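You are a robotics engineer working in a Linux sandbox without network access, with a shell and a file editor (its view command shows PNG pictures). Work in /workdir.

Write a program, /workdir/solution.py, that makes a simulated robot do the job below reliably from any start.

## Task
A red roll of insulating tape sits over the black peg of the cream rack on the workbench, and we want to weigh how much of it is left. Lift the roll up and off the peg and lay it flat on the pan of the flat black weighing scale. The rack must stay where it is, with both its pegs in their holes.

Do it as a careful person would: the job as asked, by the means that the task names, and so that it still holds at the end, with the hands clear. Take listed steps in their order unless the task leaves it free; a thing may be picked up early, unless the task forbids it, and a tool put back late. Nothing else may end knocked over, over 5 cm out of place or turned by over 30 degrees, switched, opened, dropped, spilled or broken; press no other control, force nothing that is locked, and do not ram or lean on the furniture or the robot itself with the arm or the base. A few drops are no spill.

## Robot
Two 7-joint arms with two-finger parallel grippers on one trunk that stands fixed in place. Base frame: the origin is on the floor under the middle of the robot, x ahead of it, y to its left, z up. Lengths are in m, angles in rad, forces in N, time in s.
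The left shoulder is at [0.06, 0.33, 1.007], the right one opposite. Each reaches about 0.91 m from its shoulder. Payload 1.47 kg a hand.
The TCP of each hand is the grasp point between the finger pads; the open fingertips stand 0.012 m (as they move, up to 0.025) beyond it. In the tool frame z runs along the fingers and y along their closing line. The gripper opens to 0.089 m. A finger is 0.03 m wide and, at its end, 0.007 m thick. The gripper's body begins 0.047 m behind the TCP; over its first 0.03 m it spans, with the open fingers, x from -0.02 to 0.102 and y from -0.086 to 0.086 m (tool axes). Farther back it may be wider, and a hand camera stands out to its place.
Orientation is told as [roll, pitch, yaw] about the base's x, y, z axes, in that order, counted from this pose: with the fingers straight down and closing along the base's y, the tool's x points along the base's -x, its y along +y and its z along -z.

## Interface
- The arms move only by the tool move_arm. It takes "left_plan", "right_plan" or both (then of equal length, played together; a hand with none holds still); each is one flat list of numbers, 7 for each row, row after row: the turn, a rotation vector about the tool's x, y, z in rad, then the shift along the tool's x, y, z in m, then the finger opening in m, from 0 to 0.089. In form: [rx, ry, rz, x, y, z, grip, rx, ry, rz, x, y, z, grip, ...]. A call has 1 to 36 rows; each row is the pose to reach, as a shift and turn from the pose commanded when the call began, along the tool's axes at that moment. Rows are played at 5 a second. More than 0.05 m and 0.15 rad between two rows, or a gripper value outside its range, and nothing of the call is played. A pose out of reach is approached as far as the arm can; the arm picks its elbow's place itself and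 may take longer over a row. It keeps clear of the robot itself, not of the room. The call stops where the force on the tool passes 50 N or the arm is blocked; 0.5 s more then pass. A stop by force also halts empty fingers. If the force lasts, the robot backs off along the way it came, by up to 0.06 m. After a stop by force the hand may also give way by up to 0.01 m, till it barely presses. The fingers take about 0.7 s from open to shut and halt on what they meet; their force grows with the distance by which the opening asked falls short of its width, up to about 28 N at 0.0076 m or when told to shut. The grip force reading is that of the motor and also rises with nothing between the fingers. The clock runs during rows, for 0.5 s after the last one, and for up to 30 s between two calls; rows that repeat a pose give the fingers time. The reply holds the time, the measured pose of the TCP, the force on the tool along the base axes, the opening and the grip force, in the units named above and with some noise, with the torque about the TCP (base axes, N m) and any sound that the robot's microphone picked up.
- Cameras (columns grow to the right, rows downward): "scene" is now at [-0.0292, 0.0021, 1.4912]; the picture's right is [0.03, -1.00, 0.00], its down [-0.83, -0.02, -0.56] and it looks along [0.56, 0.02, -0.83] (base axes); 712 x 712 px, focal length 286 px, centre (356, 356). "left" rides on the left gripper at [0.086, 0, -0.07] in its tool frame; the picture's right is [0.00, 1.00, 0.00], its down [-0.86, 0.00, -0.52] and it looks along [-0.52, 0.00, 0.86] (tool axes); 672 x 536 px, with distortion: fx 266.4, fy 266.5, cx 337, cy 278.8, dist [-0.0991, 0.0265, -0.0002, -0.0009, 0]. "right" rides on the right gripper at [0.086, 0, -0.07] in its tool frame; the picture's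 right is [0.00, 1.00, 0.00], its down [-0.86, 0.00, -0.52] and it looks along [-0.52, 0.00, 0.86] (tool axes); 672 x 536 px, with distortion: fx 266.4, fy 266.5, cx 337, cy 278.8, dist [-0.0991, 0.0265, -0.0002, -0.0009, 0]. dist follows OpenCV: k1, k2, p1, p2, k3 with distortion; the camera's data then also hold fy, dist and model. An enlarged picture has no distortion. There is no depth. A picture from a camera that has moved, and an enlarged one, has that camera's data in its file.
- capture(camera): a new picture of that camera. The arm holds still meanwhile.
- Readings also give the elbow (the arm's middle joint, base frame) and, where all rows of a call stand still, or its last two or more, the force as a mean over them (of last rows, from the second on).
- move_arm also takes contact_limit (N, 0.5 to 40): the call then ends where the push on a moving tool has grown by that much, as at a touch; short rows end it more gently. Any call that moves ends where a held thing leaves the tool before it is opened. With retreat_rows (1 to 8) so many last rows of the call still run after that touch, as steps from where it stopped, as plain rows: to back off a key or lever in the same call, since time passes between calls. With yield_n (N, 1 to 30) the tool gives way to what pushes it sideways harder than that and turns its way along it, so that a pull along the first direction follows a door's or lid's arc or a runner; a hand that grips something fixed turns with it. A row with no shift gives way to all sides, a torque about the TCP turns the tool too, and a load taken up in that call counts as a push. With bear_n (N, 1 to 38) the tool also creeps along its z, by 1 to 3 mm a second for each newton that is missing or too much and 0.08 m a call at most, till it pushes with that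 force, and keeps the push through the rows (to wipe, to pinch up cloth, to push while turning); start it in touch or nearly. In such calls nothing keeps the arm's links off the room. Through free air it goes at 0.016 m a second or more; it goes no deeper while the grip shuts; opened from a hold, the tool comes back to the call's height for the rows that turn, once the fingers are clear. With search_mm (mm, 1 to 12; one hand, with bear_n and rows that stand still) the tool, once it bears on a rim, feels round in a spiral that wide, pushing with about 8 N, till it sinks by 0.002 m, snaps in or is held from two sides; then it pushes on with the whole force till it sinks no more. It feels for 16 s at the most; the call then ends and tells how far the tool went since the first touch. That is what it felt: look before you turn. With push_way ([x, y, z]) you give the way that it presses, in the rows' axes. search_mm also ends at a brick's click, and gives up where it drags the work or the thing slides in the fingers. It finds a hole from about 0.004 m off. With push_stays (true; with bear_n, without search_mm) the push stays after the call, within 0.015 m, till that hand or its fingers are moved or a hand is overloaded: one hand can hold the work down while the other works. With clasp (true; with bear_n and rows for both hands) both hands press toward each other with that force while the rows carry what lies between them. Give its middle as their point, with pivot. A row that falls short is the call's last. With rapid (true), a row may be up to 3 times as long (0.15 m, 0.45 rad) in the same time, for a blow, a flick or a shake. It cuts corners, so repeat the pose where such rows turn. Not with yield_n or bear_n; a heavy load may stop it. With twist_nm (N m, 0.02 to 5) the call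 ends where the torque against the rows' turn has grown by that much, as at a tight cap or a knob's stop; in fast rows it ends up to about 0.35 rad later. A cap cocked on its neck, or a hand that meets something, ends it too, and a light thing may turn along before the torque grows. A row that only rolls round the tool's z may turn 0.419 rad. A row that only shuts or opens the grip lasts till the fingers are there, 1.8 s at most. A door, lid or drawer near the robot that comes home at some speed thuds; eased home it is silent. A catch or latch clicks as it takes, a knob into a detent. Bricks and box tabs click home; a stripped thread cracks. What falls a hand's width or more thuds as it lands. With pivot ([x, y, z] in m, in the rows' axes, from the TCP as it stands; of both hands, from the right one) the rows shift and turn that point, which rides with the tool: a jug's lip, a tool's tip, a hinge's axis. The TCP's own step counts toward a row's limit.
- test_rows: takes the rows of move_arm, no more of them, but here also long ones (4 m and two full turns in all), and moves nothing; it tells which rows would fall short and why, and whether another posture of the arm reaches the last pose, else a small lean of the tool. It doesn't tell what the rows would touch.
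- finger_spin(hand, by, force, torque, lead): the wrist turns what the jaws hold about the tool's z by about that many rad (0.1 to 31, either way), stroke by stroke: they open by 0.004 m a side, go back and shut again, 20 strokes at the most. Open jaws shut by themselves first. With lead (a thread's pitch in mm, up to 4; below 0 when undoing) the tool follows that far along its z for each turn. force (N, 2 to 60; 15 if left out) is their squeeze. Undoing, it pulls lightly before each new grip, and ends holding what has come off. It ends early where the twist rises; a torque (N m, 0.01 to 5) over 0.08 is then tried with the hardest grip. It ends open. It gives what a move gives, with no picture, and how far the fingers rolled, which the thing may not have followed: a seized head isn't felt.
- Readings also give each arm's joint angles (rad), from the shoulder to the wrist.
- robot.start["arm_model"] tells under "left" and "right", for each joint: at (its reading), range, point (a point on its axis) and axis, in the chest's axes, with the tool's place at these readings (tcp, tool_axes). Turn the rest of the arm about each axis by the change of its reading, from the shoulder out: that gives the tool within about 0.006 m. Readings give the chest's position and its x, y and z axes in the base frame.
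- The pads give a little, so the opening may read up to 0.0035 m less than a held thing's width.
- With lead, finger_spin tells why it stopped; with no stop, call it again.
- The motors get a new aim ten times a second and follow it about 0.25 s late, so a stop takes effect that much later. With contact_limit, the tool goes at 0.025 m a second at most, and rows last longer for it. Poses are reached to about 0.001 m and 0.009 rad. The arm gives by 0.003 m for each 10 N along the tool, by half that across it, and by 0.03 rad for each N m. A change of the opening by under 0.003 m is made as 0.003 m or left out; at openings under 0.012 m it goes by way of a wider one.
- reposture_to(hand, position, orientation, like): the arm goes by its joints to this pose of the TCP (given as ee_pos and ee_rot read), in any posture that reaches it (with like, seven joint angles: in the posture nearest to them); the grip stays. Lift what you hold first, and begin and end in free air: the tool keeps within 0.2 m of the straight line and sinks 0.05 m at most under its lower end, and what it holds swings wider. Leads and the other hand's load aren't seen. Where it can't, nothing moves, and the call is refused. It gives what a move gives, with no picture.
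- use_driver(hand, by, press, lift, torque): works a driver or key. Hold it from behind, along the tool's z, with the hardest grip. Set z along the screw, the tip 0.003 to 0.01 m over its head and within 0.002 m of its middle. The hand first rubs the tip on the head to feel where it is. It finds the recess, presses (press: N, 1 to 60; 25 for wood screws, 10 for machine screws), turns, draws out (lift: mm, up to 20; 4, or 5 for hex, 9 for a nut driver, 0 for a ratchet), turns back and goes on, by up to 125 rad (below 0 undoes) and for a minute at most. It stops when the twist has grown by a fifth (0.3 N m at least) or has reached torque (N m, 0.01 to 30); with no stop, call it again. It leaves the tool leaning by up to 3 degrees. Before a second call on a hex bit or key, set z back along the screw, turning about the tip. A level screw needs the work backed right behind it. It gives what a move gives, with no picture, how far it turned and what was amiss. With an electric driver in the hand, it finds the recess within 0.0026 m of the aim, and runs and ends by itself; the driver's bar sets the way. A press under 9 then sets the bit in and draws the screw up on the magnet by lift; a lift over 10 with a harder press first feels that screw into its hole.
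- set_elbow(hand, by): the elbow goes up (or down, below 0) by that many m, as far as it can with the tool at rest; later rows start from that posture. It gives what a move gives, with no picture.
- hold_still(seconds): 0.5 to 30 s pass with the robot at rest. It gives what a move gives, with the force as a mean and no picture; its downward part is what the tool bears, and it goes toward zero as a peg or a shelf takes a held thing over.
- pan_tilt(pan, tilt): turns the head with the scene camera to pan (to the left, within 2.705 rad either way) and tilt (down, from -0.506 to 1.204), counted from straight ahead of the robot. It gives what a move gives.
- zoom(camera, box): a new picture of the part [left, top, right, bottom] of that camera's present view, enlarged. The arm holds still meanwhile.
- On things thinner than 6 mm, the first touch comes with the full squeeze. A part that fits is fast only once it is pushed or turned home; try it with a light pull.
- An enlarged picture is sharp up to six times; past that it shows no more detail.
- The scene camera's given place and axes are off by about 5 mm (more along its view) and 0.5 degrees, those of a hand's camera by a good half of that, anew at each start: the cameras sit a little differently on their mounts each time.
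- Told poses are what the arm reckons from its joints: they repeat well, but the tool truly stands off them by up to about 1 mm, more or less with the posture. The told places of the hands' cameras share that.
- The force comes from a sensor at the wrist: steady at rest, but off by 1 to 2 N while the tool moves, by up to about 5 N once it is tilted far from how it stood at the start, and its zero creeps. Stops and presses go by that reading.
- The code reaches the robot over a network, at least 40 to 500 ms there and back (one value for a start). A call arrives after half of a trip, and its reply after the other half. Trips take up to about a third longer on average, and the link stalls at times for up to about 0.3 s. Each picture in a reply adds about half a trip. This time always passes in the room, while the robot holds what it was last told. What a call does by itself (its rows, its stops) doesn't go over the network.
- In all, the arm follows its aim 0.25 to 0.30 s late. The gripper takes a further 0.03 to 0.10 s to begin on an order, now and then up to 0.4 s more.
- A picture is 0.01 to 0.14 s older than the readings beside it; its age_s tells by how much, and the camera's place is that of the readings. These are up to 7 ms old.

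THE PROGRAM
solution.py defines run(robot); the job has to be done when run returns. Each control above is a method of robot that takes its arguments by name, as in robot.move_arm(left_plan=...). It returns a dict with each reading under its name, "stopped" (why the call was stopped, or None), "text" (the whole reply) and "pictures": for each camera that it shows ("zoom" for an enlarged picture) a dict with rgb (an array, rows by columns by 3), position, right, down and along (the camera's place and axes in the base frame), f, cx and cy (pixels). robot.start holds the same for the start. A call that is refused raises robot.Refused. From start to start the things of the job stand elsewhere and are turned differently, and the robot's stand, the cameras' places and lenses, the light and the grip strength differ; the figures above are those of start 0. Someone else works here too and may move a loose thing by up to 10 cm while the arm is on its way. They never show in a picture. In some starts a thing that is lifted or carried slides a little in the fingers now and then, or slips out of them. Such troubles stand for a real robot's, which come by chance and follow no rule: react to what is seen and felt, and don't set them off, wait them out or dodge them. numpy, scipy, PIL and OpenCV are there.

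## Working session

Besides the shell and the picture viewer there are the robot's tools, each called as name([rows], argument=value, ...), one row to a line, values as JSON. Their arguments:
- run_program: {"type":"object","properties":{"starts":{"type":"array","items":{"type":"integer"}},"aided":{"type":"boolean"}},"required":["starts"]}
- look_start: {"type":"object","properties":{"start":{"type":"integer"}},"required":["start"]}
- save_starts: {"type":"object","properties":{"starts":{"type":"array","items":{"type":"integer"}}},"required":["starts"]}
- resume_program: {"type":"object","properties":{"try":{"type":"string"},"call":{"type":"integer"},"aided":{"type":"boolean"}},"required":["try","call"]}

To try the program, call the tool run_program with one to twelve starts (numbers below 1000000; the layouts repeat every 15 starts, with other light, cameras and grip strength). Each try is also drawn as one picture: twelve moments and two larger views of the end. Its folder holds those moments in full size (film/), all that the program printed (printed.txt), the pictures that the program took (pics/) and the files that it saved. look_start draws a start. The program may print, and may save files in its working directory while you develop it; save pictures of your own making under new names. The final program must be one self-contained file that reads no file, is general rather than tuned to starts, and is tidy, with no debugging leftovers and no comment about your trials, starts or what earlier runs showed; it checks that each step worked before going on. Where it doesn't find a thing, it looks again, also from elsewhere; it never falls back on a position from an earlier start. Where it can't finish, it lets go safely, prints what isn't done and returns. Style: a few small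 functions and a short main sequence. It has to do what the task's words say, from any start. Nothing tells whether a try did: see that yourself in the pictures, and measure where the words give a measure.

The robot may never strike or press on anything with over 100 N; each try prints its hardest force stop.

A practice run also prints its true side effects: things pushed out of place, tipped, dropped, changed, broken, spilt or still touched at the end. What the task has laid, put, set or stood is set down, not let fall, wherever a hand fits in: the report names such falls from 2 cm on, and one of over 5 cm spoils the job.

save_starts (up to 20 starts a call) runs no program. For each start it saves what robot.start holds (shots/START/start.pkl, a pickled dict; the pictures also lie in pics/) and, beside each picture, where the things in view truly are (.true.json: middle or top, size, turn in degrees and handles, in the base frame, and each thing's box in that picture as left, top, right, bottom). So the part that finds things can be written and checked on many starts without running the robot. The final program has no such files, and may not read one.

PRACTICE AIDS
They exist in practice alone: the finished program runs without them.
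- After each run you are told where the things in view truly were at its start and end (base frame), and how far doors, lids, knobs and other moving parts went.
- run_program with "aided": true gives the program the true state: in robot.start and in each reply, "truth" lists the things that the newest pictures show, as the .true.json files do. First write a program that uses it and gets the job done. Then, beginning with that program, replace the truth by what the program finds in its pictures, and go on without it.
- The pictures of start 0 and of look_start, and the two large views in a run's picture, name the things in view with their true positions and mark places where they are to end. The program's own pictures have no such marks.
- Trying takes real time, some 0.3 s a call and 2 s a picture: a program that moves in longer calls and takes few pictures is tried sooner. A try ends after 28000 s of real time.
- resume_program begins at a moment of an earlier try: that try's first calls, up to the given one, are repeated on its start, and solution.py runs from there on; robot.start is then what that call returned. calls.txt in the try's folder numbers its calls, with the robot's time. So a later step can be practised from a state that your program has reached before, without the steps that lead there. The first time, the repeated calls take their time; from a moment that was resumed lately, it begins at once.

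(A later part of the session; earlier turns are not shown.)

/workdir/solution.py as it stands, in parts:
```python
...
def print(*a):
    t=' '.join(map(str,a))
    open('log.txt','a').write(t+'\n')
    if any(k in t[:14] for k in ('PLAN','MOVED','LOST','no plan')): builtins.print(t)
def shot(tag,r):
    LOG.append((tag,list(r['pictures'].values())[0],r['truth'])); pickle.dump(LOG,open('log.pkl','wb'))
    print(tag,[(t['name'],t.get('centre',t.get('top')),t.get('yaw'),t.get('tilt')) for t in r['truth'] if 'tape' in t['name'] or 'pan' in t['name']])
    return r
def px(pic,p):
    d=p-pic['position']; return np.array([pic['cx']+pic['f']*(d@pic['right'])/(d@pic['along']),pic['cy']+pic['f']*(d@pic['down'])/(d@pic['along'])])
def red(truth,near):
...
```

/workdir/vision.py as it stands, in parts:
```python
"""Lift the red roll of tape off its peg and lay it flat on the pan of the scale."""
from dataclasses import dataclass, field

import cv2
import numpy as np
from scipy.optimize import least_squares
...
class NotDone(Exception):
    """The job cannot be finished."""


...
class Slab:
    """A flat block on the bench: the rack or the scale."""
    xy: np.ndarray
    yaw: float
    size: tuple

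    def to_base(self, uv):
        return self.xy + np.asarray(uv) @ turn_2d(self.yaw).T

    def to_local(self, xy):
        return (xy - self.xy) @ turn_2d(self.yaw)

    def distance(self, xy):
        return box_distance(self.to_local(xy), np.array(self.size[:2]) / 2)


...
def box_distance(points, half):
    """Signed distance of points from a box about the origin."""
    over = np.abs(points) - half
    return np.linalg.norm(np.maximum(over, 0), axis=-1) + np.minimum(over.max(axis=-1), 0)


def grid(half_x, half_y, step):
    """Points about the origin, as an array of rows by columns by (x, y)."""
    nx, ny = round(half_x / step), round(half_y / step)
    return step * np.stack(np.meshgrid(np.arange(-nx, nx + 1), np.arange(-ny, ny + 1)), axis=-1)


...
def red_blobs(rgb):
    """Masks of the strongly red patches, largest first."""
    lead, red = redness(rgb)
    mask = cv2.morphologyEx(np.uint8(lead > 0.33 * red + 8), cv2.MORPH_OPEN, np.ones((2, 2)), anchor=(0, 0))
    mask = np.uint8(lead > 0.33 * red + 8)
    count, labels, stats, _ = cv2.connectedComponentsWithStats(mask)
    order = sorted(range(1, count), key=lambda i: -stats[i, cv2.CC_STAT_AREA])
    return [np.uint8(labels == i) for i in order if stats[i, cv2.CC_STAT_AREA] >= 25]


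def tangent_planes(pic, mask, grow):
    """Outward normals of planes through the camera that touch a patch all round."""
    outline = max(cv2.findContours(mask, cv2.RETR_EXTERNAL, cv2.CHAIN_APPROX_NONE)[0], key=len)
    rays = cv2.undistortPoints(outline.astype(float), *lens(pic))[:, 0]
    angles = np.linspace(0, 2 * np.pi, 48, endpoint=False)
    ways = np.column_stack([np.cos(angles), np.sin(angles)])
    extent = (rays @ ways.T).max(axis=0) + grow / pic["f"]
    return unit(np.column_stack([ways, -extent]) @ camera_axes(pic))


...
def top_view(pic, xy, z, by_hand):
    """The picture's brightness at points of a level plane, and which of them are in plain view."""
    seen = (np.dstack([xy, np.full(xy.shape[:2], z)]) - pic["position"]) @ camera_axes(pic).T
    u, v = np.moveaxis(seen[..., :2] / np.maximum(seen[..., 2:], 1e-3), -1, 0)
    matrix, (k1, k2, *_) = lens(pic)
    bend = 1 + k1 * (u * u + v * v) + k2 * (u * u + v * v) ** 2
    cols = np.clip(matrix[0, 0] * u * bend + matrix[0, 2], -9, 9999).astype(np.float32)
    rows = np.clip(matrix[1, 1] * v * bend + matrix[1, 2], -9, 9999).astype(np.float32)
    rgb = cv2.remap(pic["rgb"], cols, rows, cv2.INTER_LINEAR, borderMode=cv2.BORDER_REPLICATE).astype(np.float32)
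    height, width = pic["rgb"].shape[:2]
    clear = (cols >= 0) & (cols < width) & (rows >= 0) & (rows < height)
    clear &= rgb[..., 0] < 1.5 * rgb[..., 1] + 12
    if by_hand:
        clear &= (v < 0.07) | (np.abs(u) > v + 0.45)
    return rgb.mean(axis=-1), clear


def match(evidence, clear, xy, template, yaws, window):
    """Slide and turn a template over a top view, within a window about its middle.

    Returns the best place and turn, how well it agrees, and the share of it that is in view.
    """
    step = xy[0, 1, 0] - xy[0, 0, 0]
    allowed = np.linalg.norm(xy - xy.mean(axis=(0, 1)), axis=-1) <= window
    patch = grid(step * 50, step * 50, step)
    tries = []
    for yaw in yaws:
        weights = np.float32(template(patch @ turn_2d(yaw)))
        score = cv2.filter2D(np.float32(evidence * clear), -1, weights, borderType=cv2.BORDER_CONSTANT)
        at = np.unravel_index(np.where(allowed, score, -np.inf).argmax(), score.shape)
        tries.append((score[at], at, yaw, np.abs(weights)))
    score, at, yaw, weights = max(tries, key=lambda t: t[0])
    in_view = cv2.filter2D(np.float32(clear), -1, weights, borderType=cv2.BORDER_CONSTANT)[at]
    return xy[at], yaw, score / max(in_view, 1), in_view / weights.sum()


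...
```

```bash
cd /workdir; cat > core.py <<'E'
"""Lift the red roll of tape off its peg and lay it flat on the pan of the scale.

Each round looks at the bench, picks a hand and a grasp, and moves the roll. Where
no one hand reaches both the roll and the pan, the roll is handed over on the bench.
"""
from dataclasses import dataclass, field

import cv2
import numpy as np
from scipy.optimize import least_squares
from scipy.spatial.transform import Rotation

UP = np.array([0.0, 0.0, 1.0])
ROUNDS = 9

# The things' sizes, in m. Heights count from the bench top.
ROLL_R, CORE_R, ROLL_H = 0.0322, 0.020, 0.019
RACK_SIZE = (0.150, 0.044, 0.022)
PEG_STEP, PEG_R, PEG_TOP = 0.056, 0.005, 0.056
SCALE_SIZE = (0.220, 0.170, 0.018)
DISPLAY_AT, DISPLAY_SIZE = -0.084, (0.028, 0.066)
PAN_AT, PAN_HALF = 0.018, 0.070

# The gripper: openings, and its parts as boxes of (x, |y|, z) in the tool frame.
OPEN, ON_ROLL, PINCH = 0.089, 0.066, 0.045
FINGER_HALF, TIP_GAP = 0.015, 0.003
HAND_BOXES = np.array([
    [[-0.015, 0.033, -0.047], [0.015, 0.045, 0.020]],     # finger on the roll
    [[-0.015, 0.044, -0.047], [0.015, 0.057, 0.013]],     # open finger
    [[-0.015, 0.033, -0.047], [0.015, 0.072, -0.025]],    # knuckle
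    [[-0.020, -0.086, -0.077], [0.102, 0.086, -0.047]],   # body and camera
    [[-0.045, -0.060, -0.200], [0.105, 0.060, -0.077]],   # wrist
])
ELBOW_UP = [0.0, -0.45, 0.0, 2.1, 0.0, 1.45, 0.0]
HOVER = 0.075


class NotDone(Exception):
    """The job cannot be finished."""


# ---------------------------------------------------------------- geometry

def unit(v):
    return v / np.linalg.norm(v, axis=-1, keepdims=True)


def apart(a, b):
    return np.linalg.norm(a - b)


def turn_2d(angle):
    return np.array([[np.cos(angle), -np.sin(angle)], [np.sin(angle), np.cos(angle)]])


def turn_between(a, b):
    """Rotation vector, in the axes a, that takes them to the axes b."""
    return Rotation.from_matrix(a.T @ b).as_rotvec()


def box_distance(points, half):
    """Signed distance of points from a box about the origin."""
    over = np.abs(points) - half
    return np.linalg.norm(np.maximum(over, 0), axis=-1) + np.minimum(over.max(axis=-1), 0)


def grid(half_x, half_y, step):
    """Points about the origin, as an array of rows by columns by (x, y)."""
    nx, ny = round(half_x / step), round(half_y / step)
    return step * np.stack(np.meshgrid(np.arange(-nx, nx + 1), np.arange(-ny, ny + 1)), axis=-1)


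def at_height(xy, z):
    return np.concatenate([xy, np.full((*xy.shape[:-1], 1), z)], axis=-1)


@dataclass
class Roll:
    centre: np.ndarray
    axis: np.ndarray

    @property
    def flat(self):
        return self.axis[2] > np.cos(np.radians(6))

    @property
    def foot(self):
        """The point that it rests on."""
        bottom = self.centre - self.axis * ROLL_H / 2
        return bottom if self.flat else bottom - ROLL_R * unit(UP - self.axis[2] * self.axis)


@dataclass
class Slab:
    """A flat block on the bench: the rack or the scale."""
    xy: np.ndarray
    yaw: float
    size: tuple

    def to_base(self, uv):
        return self.xy + np.asarray(uv) @ turn_2d(self.yaw).T

    def to_local(self, xy):
        return (xy - self.xy) @ turn_2d(self.yaw)

    def distance(self, xy):
        return box_distance(self.to_local(xy), np.array(self.size[:2]) / 2)

    def top(self, bench):
        uv = grid(self.size[0] / 2, self.size[1] / 2, 0.0055).reshape(-1, 2)
        return at_height(self.to_base(uv), bench + self.size[2])


@dataclass
class World:
    """What has been seen and felt so far."""
    bench: float = None
    roll: Roll = None
    rack: Slab = None
    scale: Slab = None
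    overview: dict = None
    on_peg: bool = True
    failed_grasps: list = field(default_factory=list)

    @property
    def pan(self):
        return at_height(self.scale.to_base([PAN_AT, 0]), self.bench + SCALE_SIZE[2])

    def obstacles(self):
        """Points on the scale, the rack and every place where a peg may stand."""
        around = [[PEG_R, 0], [-PEG_R, 0], [0, PEG_R], [0, -PEG_R]]
        pegs = self.rack.to_base([[u + du, dv] for u in (-PEG_STEP, 0, PEG_STEP) for du, dv in around])
        columns = [at_height(pegs, self.bench + z) for z in np.linspace(RACK_SIZE[2], PEG_TOP, 6)]
        return np.concatenate([self.scale.top(self.bench), self.rack.top(self.bench), *columns])

    def settle(self, roll, eye):
        """Slide a roll along the line of sight until it rests on what lies under it."""
        reach = ROLL_R / 2 if roll.flat else 0.0
        tops = [slab.size[2] for slab in (self.rack, self.scale) if slab and slab.distance(roll.foot[:2]) < reach]
        rise = self.bench + max(tops, default=0.0) - roll.foot[2]
        sight = roll.centre - eye
        if abs(rise) > 0.011 + 0.02 * np.linalg.norm(sight):
            rise = 0.0
        return Roll(roll.centre + sight * rise / sight[2], UP if roll.flat else roll.axis)

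    def roll_on_pan(self):
        offset = self.scale.to_local(self.roll.centre[:2]) - [PAN_AT, 0]
        return self.roll.flat and np.abs(offset).max() < PAN_HALF - ROLL_R + 0.005


# ---------------------------------------------------------------- seeing

def camera_axes(pic):
    return np.array([pic["right"], pic["down"], pic["along"]])


def lens(pic):
    matrix = np.array([[pic["f"], 0, pic["cx"]], [0, pic.get("fy", pic["f"]), pic["cy"]], [0, 0, 1]])
    return matrix, np.asarray(pic.get("dist", np.zeros(5)), float)


def red_blobs(rgb):
    """Masks of the strongly red patches, largest first."""
    r, g, b = np.moveaxis(cv2.GaussianBlur(np.float32(rgb), (0, 0), 0.8), -1, 0)
    count, labels, stats, _ = cv2.connectedComponentsWithStats(np.uint8(np.maximum(g, b) < 0.67 * r - 8))
    areas = stats[:, cv2.CC_STAT_AREA]
    return [np.uint8(labels == i) for i in sorted(range(1, count), key=lambda i: -areas[i])[:8] if areas[i] >= 25]


def hole_of(blob):
    """Mask of the opening that a patch surrounds, or None."""
    inside = cv2.fillConvexPoly(np.zeros_like(blob), cv2.convexHull(cv2.findNonZero(blob)), 1)
    width = round(0.12 * np.sqrt(inside.sum())) | 1
    disc = cv2.getStructuringElement(cv2.MORPH_ELLIPSE, (width, width))
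    hole = cv2.morphologyEx(inside & (1 - blob), cv2.MORPH_OPEN, disc)
    return hole if hole.sum() > 0.05 * inside.sum() else None


def tangent_planes(pic, mask):
    """Outward normals of planes through the camera that touch a patch all round."""
    outline = max(cv2.findContours(mask, cv2.RETR_EXTERNAL, cv2.CHAIN_APPROX_NONE)[0], key=len)
    rays = cv2.undistortPoints(outline.astype(float), *lens(pic))[:, 0]
    angles = np.linspace(0, 2 * np.pi, 48, endpoint=False)
    ways = np.column_stack([np.cos(angles), np.sin(angles)])
    return unit(np.column_stack([ways, -(rays @ ways.T).max(axis=0)]) @ camera_axes(pic))


def ring_gaps(params, outer, inner):
    """How far a ring at params (offset from the camera, axis) misses the tangent planes."""
    offset, axis = params[:3], unit(params[3:])
    face = offset - np.sign(offset @ axis) * axis * ROLL_H / 2
    rim = ROLL_R * np.linalg.norm(np.cross(outer, axis), axis=1) + np.abs(outer @ axis) * ROLL_H / 2
    core = CORE_R * np.linalg.norm(np.cross(inner, axis), axis=1)
    return np.concatenate([outer @ offset + rim, inner @ face + core, [1e-3 * (np.linalg.norm(params[3:]) - 1)]])


def fit_roll(pic, blob):
    """The roll whose outline and core match a red patch, or None if it is no such ring."""
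    hole = hole_of(blob)
    if hole is None:
        return None
    planes = tangent_planes(pic, blob), tangent_planes(pic, hole)
    offset = np.linalg.lstsq(planes[0], np.full(len(planes[0]), -ROLL_R), rcond=None)[0]
    guesses = unit(np.array([UP, [1, 0, 0.5], [-1, 0, 0.5], [0, 1, 0.5], [0, -1, 0.5]]))
    fit = min((least_squares(ring_gaps, [*offset, *axis], args=planes, loss="soft_l1", f_scale=3e-4,
                             x_scale=[0.01] * 3 + [0.3] * 3) for axis in guesses), key=lambda fit: fit.cost)
    roll = Roll(pic["position"] + fit.x[:3], unit(fit.x[3:]) * np.copysign(1, fit.x[5]))
    return roll if np.abs(fit.fun).mean() < 0.0012 and 0.55 < roll.centre[2] < 1.1 else None


def zoom_on(robot, camera, blob):
    height, width = blob.shape
    x, y, w, h = cv2.boundingRect(blob)
    half = max(1.6 * max(w, h), width / 12)
    box = np.array([x + w / 2, y + h / 2] * 2) + half * np.array([-1, -1, 1, 1])
    box = np.clip(box, 0, [width, height] * 2)
    return robot.zoom(camera=camera, box=[int(v) for v in box])["pictures"]["zoom"]


def find_roll(robot, camera, pic):
    """Enlarge the red patches in turn; returns the roll and its close view, or None."""
    for blob in sorted(red_blobs(pic["rgb"]), key=lambda blob: hole_of(blob) is None):
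        close = zoom_on(robot, camera, blob)
        for patch in red_blobs(close["rgb"])[:3]:
            roll = fit_roll(close, patch)
            if roll:
                return roll, close
    return None


def top_view(pic, xy, z):
    """The picture's brightness at points of a level plane, and which of them are in plain view."""
    seen = (at_height(xy, z) - pic["position"]) @ camera_axes(pic).T
    u, v = np.moveaxis(seen[..., :2] / np.maximum(seen[..., 2:], 1e-3), -1, 0)
    matrix, (k1, k2, *_) = lens(pic)
    bend = 1 + k1 * (u * u + v * v) + k2 * (u * u + v * v) ** 2
    cols = np.float32(np.clip(matrix[0, 0] * u * bend + matrix[0, 2], -9, 9999))
    rows = np.float32(np.clip(matrix[1, 1] * v * bend + matrix[1, 2], -9, 9999))
    rgb = np.float32(cv2.remap(pic["rgb"], cols, rows, cv2.INTER_LINEAR, borderMode=cv2.BORDER_REPLICATE))
    height, width = pic["rgb"].shape[:2]
    in_frame = (cols >= 0) & (cols < width) & (rows >= 0) & (rows < height)
    roll = rgb[..., 0] > 1.5 * rgb[..., 1] + 12
    own_fingers = ("dist" in pic) & (v > 0.07) & (np.abs(u) < v + 0.45)
    return rgb.mean(axis=-1), in_frame & ~roll & ~own_fingers


def match(darkness, clear, xy, template, degrees, window):
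    """Slide and turn a template over a top view, within a window about its middle.

    Returns the best place and turn, how well it agrees, and the share of it that is in view.
    """
    step = xy[0, 1, 0] - xy[0, 0, 0]
    allowed = np.linalg.norm(xy - xy.mean(axis=(0, 1)), axis=-1) <= window
    tries = []
    for yaw in np.radians(degrees):
        weights = np.float32(template(grid(50 * step, 50 * step, step) @ turn_2d(yaw)))
        score = cv2.filter2D(np.float32(darkness * clear), -1, weights, borderType=cv2.BORDER_CONSTANT)
        at = np.unravel_index(np.where(allowed, score, -np.inf).argmax(), score.shape)
        tries.append((score[at], at, yaw, np.abs(weights)))
    score, at, yaw, weights = max(tries, key=lambda t: t[0])
    in_view = cv2.filter2D(np.float32(clear), -1, weights, borderType=cv2.BORDER_CONSTANT)[at]
    return xy[at], yaw, score / max(in_view, 1), in_view / weights.sum()


def scale_template(uv):
    """Dark within the rounded outline, light around it and in the display."""
    edge = box_distance(uv, np.array(SCALE_SIZE[:2]) / 2 - 0.02) - 0.02
    display = box_distance(uv - [DISPLAY_AT, 0], np.array(DISPLAY_SIZE) / 2) < 0
    return np.select([display, edge < -0.016, edge < 0, edge < 0.016], [-1.5, 0.15, 1, -1], 0)


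def find_scale(pic, bench, near=None):
    """The scale, anywhere in reach or close to where it was last seen; else None."""
    if near:
        xy, degrees = near.xy + grid(0.3, 0.3, 0.004), np.degrees(near.yaw) + np.arange(-60, 61, 3)
    else:
        xy, degrees = [0.7, 0] + grid(0.48, 0.8, 0.004), np.arange(0, 360, 5)
    grey, clear = top_view(pic, xy, bench + SCALE_SIZE[2])
    if clear.mean() < 0.02:
        return None
    darkness = np.clip((0.55 - grey / np.percentile(grey[clear], 80)) / 0.15, -1, 1)
    place, yaw, agreement, in_view = match(darkness, clear, xy, scale_template, degrees, 0.16 if near else 1.0)
    return Slab(place, yaw, SCALE_SIZE) if agreement > 0.56 and in_view > 0.28 else None


def rack_template(uv):
    """Both ends lighter than the shade beside them, and a dark, empty hole in one."""
    edge = box_distance(uv, np.array(RACK_SIZE[:2]) / 2)
    hole = np.linalg.norm(uv - [PEG_STEP, 0], axis=-1)
    zones = [np.abs(uv[..., 0]) < ROLL_R, hole < 0.005, hole < 0.010, edge < -0.004, edge < 0, edge < 0.004]
    return np.select(zones, [0, 6, -2, 0, -1, 1], 0)


def find_rack(pic, roll):
    """The rack under a roll that sits over its middle peg; else None."""
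    xy = roll.centre[:2] + grid(0.11, 0.11, 0.0016)
    grey, clear = top_view(pic, xy, roll.centre[2] - ROLL_H / 2)
    darkness = np.clip((1 - grey / (cv2.medianBlur(np.uint8(grey), 15) + 1.0)) / 0.08, -1, 1)
    place, yaw, agreement, _ = match(darkness, clear, xy, rack_template, np.arange(0, 360, 4), 0.018)
    return Slab(place, yaw, RACK_SIZE) if agreement > 0.22 else None


def capture(robot, camera):
    return robot.capture(camera=camera)["pictures"][camera]


def look(robot, camera, world):
    """Update the world from one camera; True if it saw the roll."""
    pic = capture(robot, camera)
    if camera == "scene":
        world.overview = pic
    roll, close = find_roll(robot, camera, pic) or (None, None)
    if roll and world.on_peg:
        world.bench = roll.centre[2] - ROLL_H / 2 - RACK_SIZE[2]
        world.rack = find_rack(close, roll) or world.rack
    if world.bench is not None:
        world.scale = find_scale(pic, world.bench, None if camera == "scene" else world.scale) or world.scale
    if roll:
        world.roll = world.settle(roll, pic["position"])
    return roll is not None


def viewpoints(robot, arms):
    """Bring one camera after another to bear on the bench, and name it."""
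    yield "scene"
    for pan in (0.45, -0.45, 0.0):
        robot.pan_tilt(pan=pan, tilt=0.75)
        yield "scene"
    for arm in arms:
        for y in (0.3, 0.0):
            arm.move(np.array([0.6, y * arm.side, 1.08]), tool_axes(0.0, 0.6))
            yield arm.name
        arm.park()


def survey(robot, arms, world):
    """Find the roll and the scale afresh, with the hands out of the way."""
    for arm in arms:
        arm.park()
    world.roll = world.scale = None
    for camera in viewpoints(robot, arms):
        look(robot, camera, world)
        if world.roll and world.rack and world.scale:
            return
    missing = next(name for name in ("roll", "rack", "scale") if not getattr(world, name))
    raise NotDone(f"the {missing} was not found")


# ---------------------------------------------------------------- the arms

def tool_axes(heading, tilt):
    """Fingers leaning by tilt toward heading, closing level across it, the camera on the far side."""
    return Rotation.from_euler("yz", [-tilt, heading]).as_matrix() @ np.diag([1.0, -1.0, -1.0])


def tip_depth(opening, tilt):
    """How far the fingers' lowest corner lies under the TCP; they reach out as they shut."""
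    length = np.sqrt(0.055 ** 2 - (opening / 2 - 0.009) ** 2) - 0.0295
    return length * np.cos(tilt) + FINGER_HALF * np.sin(tilt)


def seat(tilt):
    """The held roll's centre in the tool frame, with the fingertips just over its lower face."""
    corner = np.array([-FINGER_HALF, 0.0, tip_depth(ON_ROLL, 0.0)])
    ahead = FINGER_HALF * max(0.1, 1 - tilt)
    return corner + tool_axes(0.0, tilt).T @ [ahead, 0.0, ROLL_H / 2 - TIP_GAP]


class Arm:
    def __init__(self, robot, name):
        self.robot, self.name, self.reading, self.grip = robot, name, robot.start, OPEN
        self.side = 1 if name == "left" else -1
        model = robot.start["arm_model"][name]
        _, shoulder, _, elbow, _, wrist, flange = np.array(model["point"])
        self.shoulder = shoulder + robot.start["chest position"]
        self.length = apart(shoulder, elbow) + apart(elbow, wrist)
        self.hand_along = (model["tcp"] - wrist) @ unit(model["tcp"] - flange)
        self.hand_aside = np.sqrt(apart(model["tcp"], wrist) ** 2 - self.hand_along ** 2)

    @property
    def pos(self):
        return np.array(self.reading[f"{self.name}_ee_pos"])

    @property
    def axes(self):
        return Rotation.from_euler("xyz", self.reading[f"{self.name}_ee_rot"]).as_matrix() @ np.diag([-1.0, 1.0, -1.0])

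    @property
    def holding(self):
        return self.grip == PINCH and self.reading[f"{self.name}_finger_gap"] > ON_ROLL - 0.010

    def bearing(self, point):
        return np.arctan2(*(point - self.shoulder)[[1, 0]])

    def reaches(self, pos, axes):
        """Whether the elbow stays a little bent at this pose of the tool."""
        way = pos - self.hand_along * axes[:, 2] - self.shoulder
        along = way @ axes[:, 2]
        return np.hypot(along, apart(way, along * axes[:, 2]) - self.hand_aside) < self.length - 0.016

    def move(self, pos, axes=None, grip=None, step=0.035, **limits):
        """Go in a straight line, by so many m a row; True if the tool got there."""
        axes = self.axes if axes is None else axes
        self.grip = grip or self.grip
        turn, shift = turn_between(self.axes, axes), self.axes.T @ (pos - self.pos)
        count = int(np.clip(np.ceil(max(np.linalg.norm(shift) / step, np.linalg.norm(turn) / 0.12)), 1, 36))
        rows = [float(v) for i in range(1, count + 1) for v in (*turn * i / count, *shift * i / count, self.grip)]
        self.reading = self.robot.move_arm(**{f"{self.name}_plan": rows}, **limits)
        there = apart(self.pos, pos) < 0.005 and np.linalg.norm(turn_between(self.axes, axes)) < 0.04
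        return there and not self.reading["stopped"]

    def set_grip(self, opening):
        self.move(self.pos, grip=opening)

    def feel(self, pos):
        """Creep toward pos; True once something has stopped the tool twice at the same place."""
        for _ in range(5):
            before = self.pos
            self.move(pos, step=0.002, contact_limit=2.5)
            if not self.reading["stopped"]:
                return False
            if apart(self.pos, before) < 0.0015:
                return True
        return False

    def way_out(self, pos):
        """A place higher up and nearer to the shoulder, by which the hand comes and goes."""
        return pos + 0.05 * UP + 0.07 * unit((self.shoulder - pos) * [1, 1, 0])

    def withdraw(self):
        self.move(self.pos + 0.06 * UP, step=0.02)
        self.move(self.way_out(self.pos), grip=OPEN)

    def park(self):
        """Wait beside the work, with the wrist in the middle of its range."""
        home = np.array([0.40, 0.42 * self.side, 1.08])
        if apart(self.pos, home) < 0.01 and np.linalg.norm(turn_between(self.axes, tool_axes(0.0, 0.0))) < 0.1:
            return
        try:
            self.reading = self.robot.reposture_to(
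                hand=self.name, position=home.tolist(), orientation=[0.0, 0.0, np.pi], like=ELBOW_UP)
        except self.robot.Refused:
            self.move(home)


# ---------------------------------------------------------------- planning

@dataclass
class Grasp:
    """A hand, its heading and its tilt against the roll's axis."""
    arm: Arm
    heading: float
    tilt: float

    def pose_at(self, roll):
        lean = Rotation.align_vectors([roll.axis], [UP])[0].as_matrix()
        axes = lean @ tool_axes(self.heading, self.tilt)
        return roll.centre - axes @ seat(self.tilt), axes

    def pose_to_lay(self, spot):
        axes = tool_axes(self.arm.bearing(spot), self.tilt)
        return spot + UP * ROLL_H / 2 - axes @ seat(self.tilt), axes

    def can_lay(self, spot):
        pos, axes = self.pose_to_lay(spot)
        return self.arm.reaches(pos, axes) and self.arm.reaches(pos + 0.055 * UP, axes)

    def spot_on_pan(self, world):
        """The place nearest the pan's middle where this grasp can lay the roll, or None."""
        nearer = unit((self.arm.shoulder - world.pan) * [1, 1, 0])
        return next(filter(self.can_lay, (world.pan + shift * nearer for shift in (0.0, 0.014, 0.028))), None)


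def clearance(pos, axes, points):
    """The least distance between the hand at a pose and the points."""
    local = (points - pos) @ axes
    local[:, 1] = np.abs(local[:, 1])
    return min(box_distance(local - (low + high) / 2, (high - low) / 2).min() for low, high in HAND_BOXES)


def lowest_point(pos, axes):
    heights = [np.minimum(box[0] * up, box[1] * up).sum() for box in HAND_BOXES for up in (axes[2], axes[2] * [1, -1, 1])]
    return pos[2] + min(heights)


def merit(grasp, world, obstacles):
    """Rate a grasp: room for the fingers first, then no handover, then an upright, untwisted hand."""
    arm, roll = grasp.arm, world.roll
    pos, axes = grasp.pose_at(roll)
    in_reach = arm.reaches(pos, axes) and arm.reaches(pos + HOVER * roll.axis, axes)
    if not in_reach or lowest_point(pos, axes) < min(world.bench, roll.foot[2]):
        return -np.inf
    above_lower_face = (obstacles - roll.centre) @ roll.axis > 0.005 - ROLL_H / 2
    room = min(clearance(pos, axes, obstacles[above_lower_face]), 0.015)
    spot = grasp.spot_on_pan(world)
    detour = 2.0 if spot is None else 20 * apart(spot, world.pan)
    strain = grasp.tilt + 0.15 * abs(grasp.heading - arm.bearing(pos)) + 2 * abs(axes[2, 1])
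    failures = sum(np.linalg.norm(turn_between(axes, tried)) < 0.4 for tried in world.failed_grasps)
    return 200 * room - detour - strain - 3 * failures


def choose_grasp(arms, world, current=None):
    """The best grasp; the current one is kept while it is nearly as good."""
    grasps = [Grasp(arm, arm.bearing(world.roll.centre) + twist, tilt) for arm in arms
              for tilt in np.radians([0, 10, 20, 25, 30, 35, 40, 45, 52]) for twist in np.linspace(-1.5, 1.5, 21)]
    if all(grasp.spot_on_pan(world) is None for grasp in grasps):
        raise NotDone("the pan is out of reach")
    obstacles = world.obstacles()
    merits = [merit(grasp, world, obstacles) for grasp in grasps]
    if max(merits) == -np.inf:
        raise NotDone("no hand can take the roll where it lies")
    if current and merit(current, world, obstacles) > max(merits) - 0.5:
        return current
    return grasps[int(np.argmax(merits))]


def handover_spot(grasp, arms, world):
    """A bare patch of the bench, near the roll, that both hands reach."""
    step = 0.005
    xy = [0.6, 0] + grid(0.35, 0.5, step)
    grey, clear = top_view(world.overview, xy, world.bench)
    light = np.percentile(grey[clear], 70)
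    contrast = cv2.morphologyEx(cv2.blur(grey, (2, 2)), cv2.MORPH_GRADIENT, np.ones((3, 3)))
    bare = clear & (grey > 0.65 * light) & (contrast < 0.1 * light)
    bare &= (world.rack.distance(xy) > 0) & (world.scale.distance(xy) > 0)
    room = step * cv2.distanceTransform(np.uint8(bare), cv2.DIST_L2, 5)
    cost = np.linalg.norm(xy - world.roll.centre[:2], axis=-1) - 10 * np.minimum(room, 0.09)
    roomy = room > ROLL_R + 0.02
    for spot in at_height(xy[roomy][np.argsort(cost[roomy])], world.bench):
        if grasp.can_lay(spot) and all(Grasp(arm, 0.0, 0.3).can_lay(spot) for arm in arms):
            return spot
    raise NotDone("there is no free place to hand the roll over")


# ---------------------------------------------------------------- handling

def line_up(robot, arms, world):
    """Bring a hand over the roll until its own camera confirms the grasp; None if it can't."""
    grasp = choose_grasp(arms, world)
    for _ in range(5):
        arm, expected = grasp.arm, world.roll
        for other in arms:
            if other is not arm:
                other.park()
        pos, axes = grasp.pose_at(expected)
        hover = pos + HOVER * expected.axis
        hover[2] = max(hover[2], world.bench + PEG_TOP + 0.05)
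        if apart(arm.pos, hover) > 0.15:
            arm.move(arm.way_out(hover), axes)
        if not arm.move(hover, axes):
            world.failed_grasps.append(axes)
            break
        if not look(robot, arm.name, world):
            break
        kept, grasp = grasp, choose_grasp(arms, world, grasp)
        if grasp is kept and apart(world.roll.centre, expected.centre) < 0.03:
            return grasp
    arm.move(arm.way_out(arm.pos))
    return None


def feel_roll(grasp, world):
    """Touch the roll's upper face with the fingertips and correct its height; True if it is there."""
    arm, roll = grasp.arm, world.roll
    pos, axes = grasp.pose_at(roll)
    touch = pos + roll.axis * (ROLL_H - TIP_GAP + tip_depth(PINCH, grasp.tilt) - tip_depth(ON_ROLL, grasp.tilt))
    if not arm.move(touch + 0.018 * roll.axis, axes, grip=PINCH, step=0.02) or not arm.feel(touch - 0.014 * roll.axis):
        return False
    error = (arm.pos - touch) @ roll.axis
    roll.centre = roll.centre + error * roll.axis
    if world.on_peg:
        world.bench += error
    return arm.move(arm.pos + 0.004 * roll.axis)


def take(grasp, world):
    """Grip the roll across its outside; True if the hand holds it."""
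    arm = grasp.arm
    if not feel_roll(grasp, world):
        return False
    pos, axes = grasp.pose_at(world.roll)
    arm.set_grip(OPEN)
    if arm.move(pos, axes, step=0.004, contact_limit=4):
        arm.set_grip(PINCH)
        world.on_peg = False
    if not arm.holding:
        world.failed_grasps.append(axes)
    return arm.holding


def carry(grasp, world, spot):
    """Lift the roll clear of everything on its way and bring it level over a spot; True if still held."""
    arm = grasp.arm
    pos, axes = grasp.pose_to_lay(spot)
    obstacles = world.obstacles()
    way = np.linspace(arm.pos[:2], pos[:2], 15)
    near = np.linalg.norm(obstacles[:, None, :2] - way, axis=-1).min(axis=1) < 0.11
    floor = obstacles[near, 2].max(initial=world.bench + RACK_SIZE[2]) + 0.012
    rise = max(floor - world.roll.foot[2], 0.0)
    over = pos + UP * (floor - spot[2])
    arrived = arm.move(arm.pos + rise * UP, step=0.01) and arm.move(over, axes, step=0.02)
    world.roll = Roll(at_height(spot[:2], floor + ROLL_H / 2), UP)
    return arrived and arm.holding


def set_down(arm, world, tilt):
    """Lower the roll until it is felt to rest, and let go; True if it was held till then."""
    lowest = at_height(arm.pos[:2], world.bench + tip_depth(ON_ROLL, tilt) - 0.005)
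    rests = arm.feel(lowest) and arm.holding
    arm.set_grip(OPEN)
    return rests


def deliver(robot, arms, grasp, world):
    """Carry the held roll to the pan, or else to the other hand's reach; True if it was laid on the pan."""
    arm = grasp.arm
    for _ in range(4):
        spot = grasp.spot_on_pan(world)
        if spot is None:
            break
        if not carry(grasp, world, spot):
            return False
        scale = find_scale(capture(robot, arm.name), world.bench, world.scale)
        if scale is None:
            break
        world.scale = scale
        seen = grasp.spot_on_pan(world)
        if seen is not None and apart(seen, spot) < 0.025:
            return lay(grasp, world, seen)
    spot = handover_spot(grasp, arms, world)
    if carry(grasp, world, spot):
        lay(grasp, world, spot)
    return False


def lay(grasp, world, spot):
    pos, axes = grasp.pose_to_lay(spot)
    return grasp.arm.move(pos + 0.016 * UP, axes, step=0.012) and set_down(grasp.arm, world, grasp.tilt)


def let_go(arm, world):
    """Set down whatever the hand still holds, and take the hand away."""
    if arm.holding:
        set_down(arm, world, np.arccos(min(-arm.axes[2, 2], 1.0)))
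    arm.withdraw()


def move_roll(robot, arms, world):
    """One go at moving the roll; True if it was set down on the pan."""
    grasp = line_up(robot, arms, world)
    if grasp is None:
        return False
    try:
        return take(grasp, world) and deliver(robot, arms, grasp, world)
    finally:
        let_go(grasp.arm, world)


def run(robot):
    arms, world = [Arm(robot, "left"), Arm(robot, "right")], World()
    try:
        survey(robot, arms, world)
        for _ in range(ROUNDS):
            laid = move_roll(robot, arms, world)
            survey(robot, arms, world)
            if laid and world.roll_on_pan():
                print("Done: the red roll lies flat on the pan of the scale.")
                return
        raise NotDone("too many tries failed")
    except (NotDone, robot.Refused) as reason:
        print(f"Not done: the red roll has not been confirmed flat on the pan; {reason}.")
E
cat > devwrap.py <<'E'


# ======== development logging
import pickle as _pk
_LOG=[]; _T=[None]
def _w(*a): open('log.txt','a').write(' '.join(map(str,a))+'\n')
def _tr(r):
    t=r.get('truth')
    return [(x['name'][-4:],x.get('centre',x.get('top')),x.get('tilt')) for x in t if 'tape' in x['name'] or 'pan' in x['name']] if t else ''
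def _wrap(name,fmt):
    f=globals()[name]
    def g(*a,**k):
        o=f(*a,**k); _w('   ',name,fmt(o,*a)); return o
    globals()[name]=g
_r=lambda v,n=4: np.round(v,n).tolist()
_wrap('look',lambda o,robot,cam,w:(cam,o,'bench',w.bench and _r(w.bench),w.roll and (_r(w.roll.centre),_r(w.roll.axis,2)),'rack',w.rack and (_r(w.rack.xy),_r(np.degrees(w.rack.yaw),0)),'pan',w.scale and (_r(w.pan),_r(np.degrees(w.scale.yaw),0))))
_wrap('match',lambda o,d,c,xy,t,*a:(t.__name__,_r(o[0]),_r(o[1:],2)))
_wrap('fit_roll',lambda o,*a:o and (_r(o.centre),_r(o.axis,2)))
_wrap('choose_grasp',lambda o,arms,w,*a:(o.arm.name,_r(np.degrees([o.heading,o.tilt]),0),'merit',_r(merit(o,w,w.obstacles()),2),'spot',o.spot_on_pan(w)))
_wrap('handover_spot',lambda o,*a:o)
_wrap('feel_roll',lambda o,g,w:(o,_r(w.roll.centre),_r(w.bench)))
for _n in ('take','carry','set_down','deliver','move_roll'): _wrap(_n,lambda o,*a:o)
_mv=Arm.move
def _move(s,pos,*a,**k):
    o=_mv(s,pos,*a,**k); L=s.reading; h=s.name; st=L['stopped']
    st='' if not st else 'SLIP' if 'left the tool' in st else 'TOUCH' if 'changed by' in st else st
    if st=='SLIP': print('SLIP',L['time'],_r(s.pos,3))
    _w(L['time'],h,_r(pos,3),'err',_r((s.pos-pos)*1000,1),o,st,L[h+'_wrist_force'],L[h+'_finger_gap'],_r(L[h+'_joint angles'],1),_tr(L)[:1],[l for l in L['text'].split('\n') if 'sound' in l or 'hear' in l or 'thud' in l] or '')
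    return o
Arm.move=_move
_pa=Arm.park
def _park(s):
    _pa(s); _w(s.reading['time'],s.name,'parked',_r(s.pos,3),_r(s.reading[s.name+'_joint angles'],2))
Arm.park=_park
_cap=capture
def capture(robot,camera):
    r=robot.capture(camera=camera); _w('    capture',camera,_tr(r)); return r['pictures'][camera]
E
cat core.py devwrap.py > solution.py; python3 -c "import solution"
```

```text
(no output)
```

run_program(starts=[10,11,7,2], aided=true)

```text
start 10: the program ran to its end; ended at 107 s after 65 calls; force stops 0; side effects: none; picture: runs/005_start10/film.png
truly, at the start (base frame, m): insulating tape roll middle [0.562, -0.13, 0.831], turned -90.0 degrees; bench scale pan top [0.61, 0.11, 0.818], turned -90.0 degrees; dowel pin middle [0.562, -0.13, 0.831], turned -90.0 degrees; pin rack middle [0.562, -0.13, 0.811], turned -90.0 degrees; dowel pin middle [0.562, -0.074, 0.831], turned -90.0 degrees; bench scale tare button middle [0.506, 0.055, 0.819], slid to -0.0 (shut 0.0, open 0.002); insulating tape roll middle [0.592, -0.31, 0.809], turned -90.0 degrees; bench scale middle [0.592, 0.11, 0.809], turned -90.0 degrees
truly, at the end (base frame, m): insulating tape roll middle [0.612, 0.115, 0.827], turned -67.0 degrees; bench scale pan top [0.61, 0.11, 0.818], turned -90.0 degrees; insulating tape roll middle [0.592, -0.31, 0.809], turned -90.0 degrees; dowel pin middle [0.562, -0.13, 0.831], turned -90.0 degrees; pin rack middle [0.562, -0.13, 0.811], turned -90.0 degrees
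truly, parts that move: bench scale tare button slides from 0 (shut) to 2 (open) mm: -0 at the start, -0 to -0 on the way, -0 at the end
SLIP 30.3 [0.559, -0.127, 0.882]
SLIP 60.5 [0.562, -0.124, 0.89]
Done: the red roll lies flat on the pan of the scale.

start 11: the program ran to its end; ended at 48 s after 27 calls; force stops 0; side effects: none; picture: runs/005_start11/film.png
truly, at the start (base frame, m): insulating tape roll middle [0.74, -0.323, 0.831], turned -90.0 degrees; bench scale pan top [0.788, -0.083, 0.818], turned -90.0 degrees; dowel pin middle [0.74, -0.323, 0.831], turned -90.0 degrees; dowel pin middle [0.74, -0.267, 0.831], turned -90.0 degrees; pin rack middle [0.74, -0.323, 0.811], turned -90.0 degrees
truly, at the end (base frame, m): insulating tape roll middle [0.792, -0.084, 0.827], turned -21.0 degrees; bench scale pan top [0.788, -0.083, 0.818], turned -90.0 degrees; dowel pin middle [0.74, -0.323, 0.831], turned -90.0 degrees; pin rack middle [0.74, -0.323, 0.811], turned -90.0 degrees; dowel pin middle [0.74, -0.267, 0.831], turned -90.0 degrees
truly, parts that move: bench scale tare button slides from 0 (shut) to 2 (open) mm: -0 at the start, -0 to -0 on the way, -0 at the end; vise jaw slides from 0 (shut) to 97 (open) mm: 61.6 at the start, 61.6 to 61.6 on the way, 61.6 at the end; vise handle turns from 0 (shut) to 360 (open) degrees: 0 at the start, 0 to 0 on the way, 0 at the end
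Done: the red roll lies flat on the pan of the scale.

start 7: the program ran to its end; ended at 118 s after 60 calls; force stops 0; side effects: none; picture: runs/005_start7/film.png
truly, at the start (base frame, m): insulating tape roll middle [0.822, -0.18, 0.831], turned -90.0 degrees; bench scale pan top [0.87, 0.06, 0.818], turned -90.0 degrees
truly, at the end (base frame, m): insulating tape roll middle [0.872, 0.059, 0.827], turned -108.0 degrees; bench scale pan top [0.87, 0.06, 0.818], turned -90.0 degrees
truly, parts that move: bench scale tare button slides from 0 (shut) to 2 (open) mm: -0 at the start, -0 to -0 on the way, -0 at the end; vise release button slides from 0 (shut) to 6 (open) mm: -0 at the start, -0 to -0 on the way, -0 at the end; vise jaw slides from 0 (shut) to 97 (open) mm: 61.6 at the start, 61.6 to 61.6 on the way, 61.6 at the end; vise handle turns from 0 (shut) to 360 (open) degrees: 0 at the start, 0 to 0 on the way, 0 at the end; sash lever turns from 0 (shut) to 80 (open) degrees: -0 at the start, -0 to -0 on the way, -0 at the end
Done: the red roll lies flat on the pan of the scale.

start 2: the program ran to its end; ended at 44 s after 27 calls; force stops 0; side effects: none; picture: runs/005_start2/film.png
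truly, at the start (base frame, m): insulating tape roll middle [0.559, -0.13, 0.831], turned -90.0 degrees; bench scale pan top [0.607, 0.11, 0.818], turned -90.0 degrees; bench scale tare button middle [0.503, 0.055, 0.819], slid to -0.0 (shut 0.0, open 0.002); bench scale middle [0.589, 0.11, 0.809], turned -90.0 degrees; dowel pin middle [0.559, -0.074, 0.831], turned -90.0 degrees; dowel pin middle [0.559, -0.13, 0.831], turned -90.0 degrees; pin rack middle [0.559, -0.13, 0.811], turned -90.0 degrees
truly, at the end (base frame, m): insulating tape roll middle [0.611, 0.109, 0.827], turned -70.0 degrees; bench scale pan top [0.607, 0.11, 0.818], turned -90.0 degrees; insulating tape roll middle [0.589, -0.31, 0.809], turned -90.0 degrees; dowel pin middle [0.559, -0.13, 0.831], turned -90.0 degrees; pin rack middle [0.559, -0.13, 0.811], turned -90.0 degrees
truly, parts that move: bench scale tare button slides from 0 (shut) to 2 (open) mm: -0 at the start, -0 to -0 on the way, -0 at the end
Done: the red roll lies flat on the pan of the scale.
```

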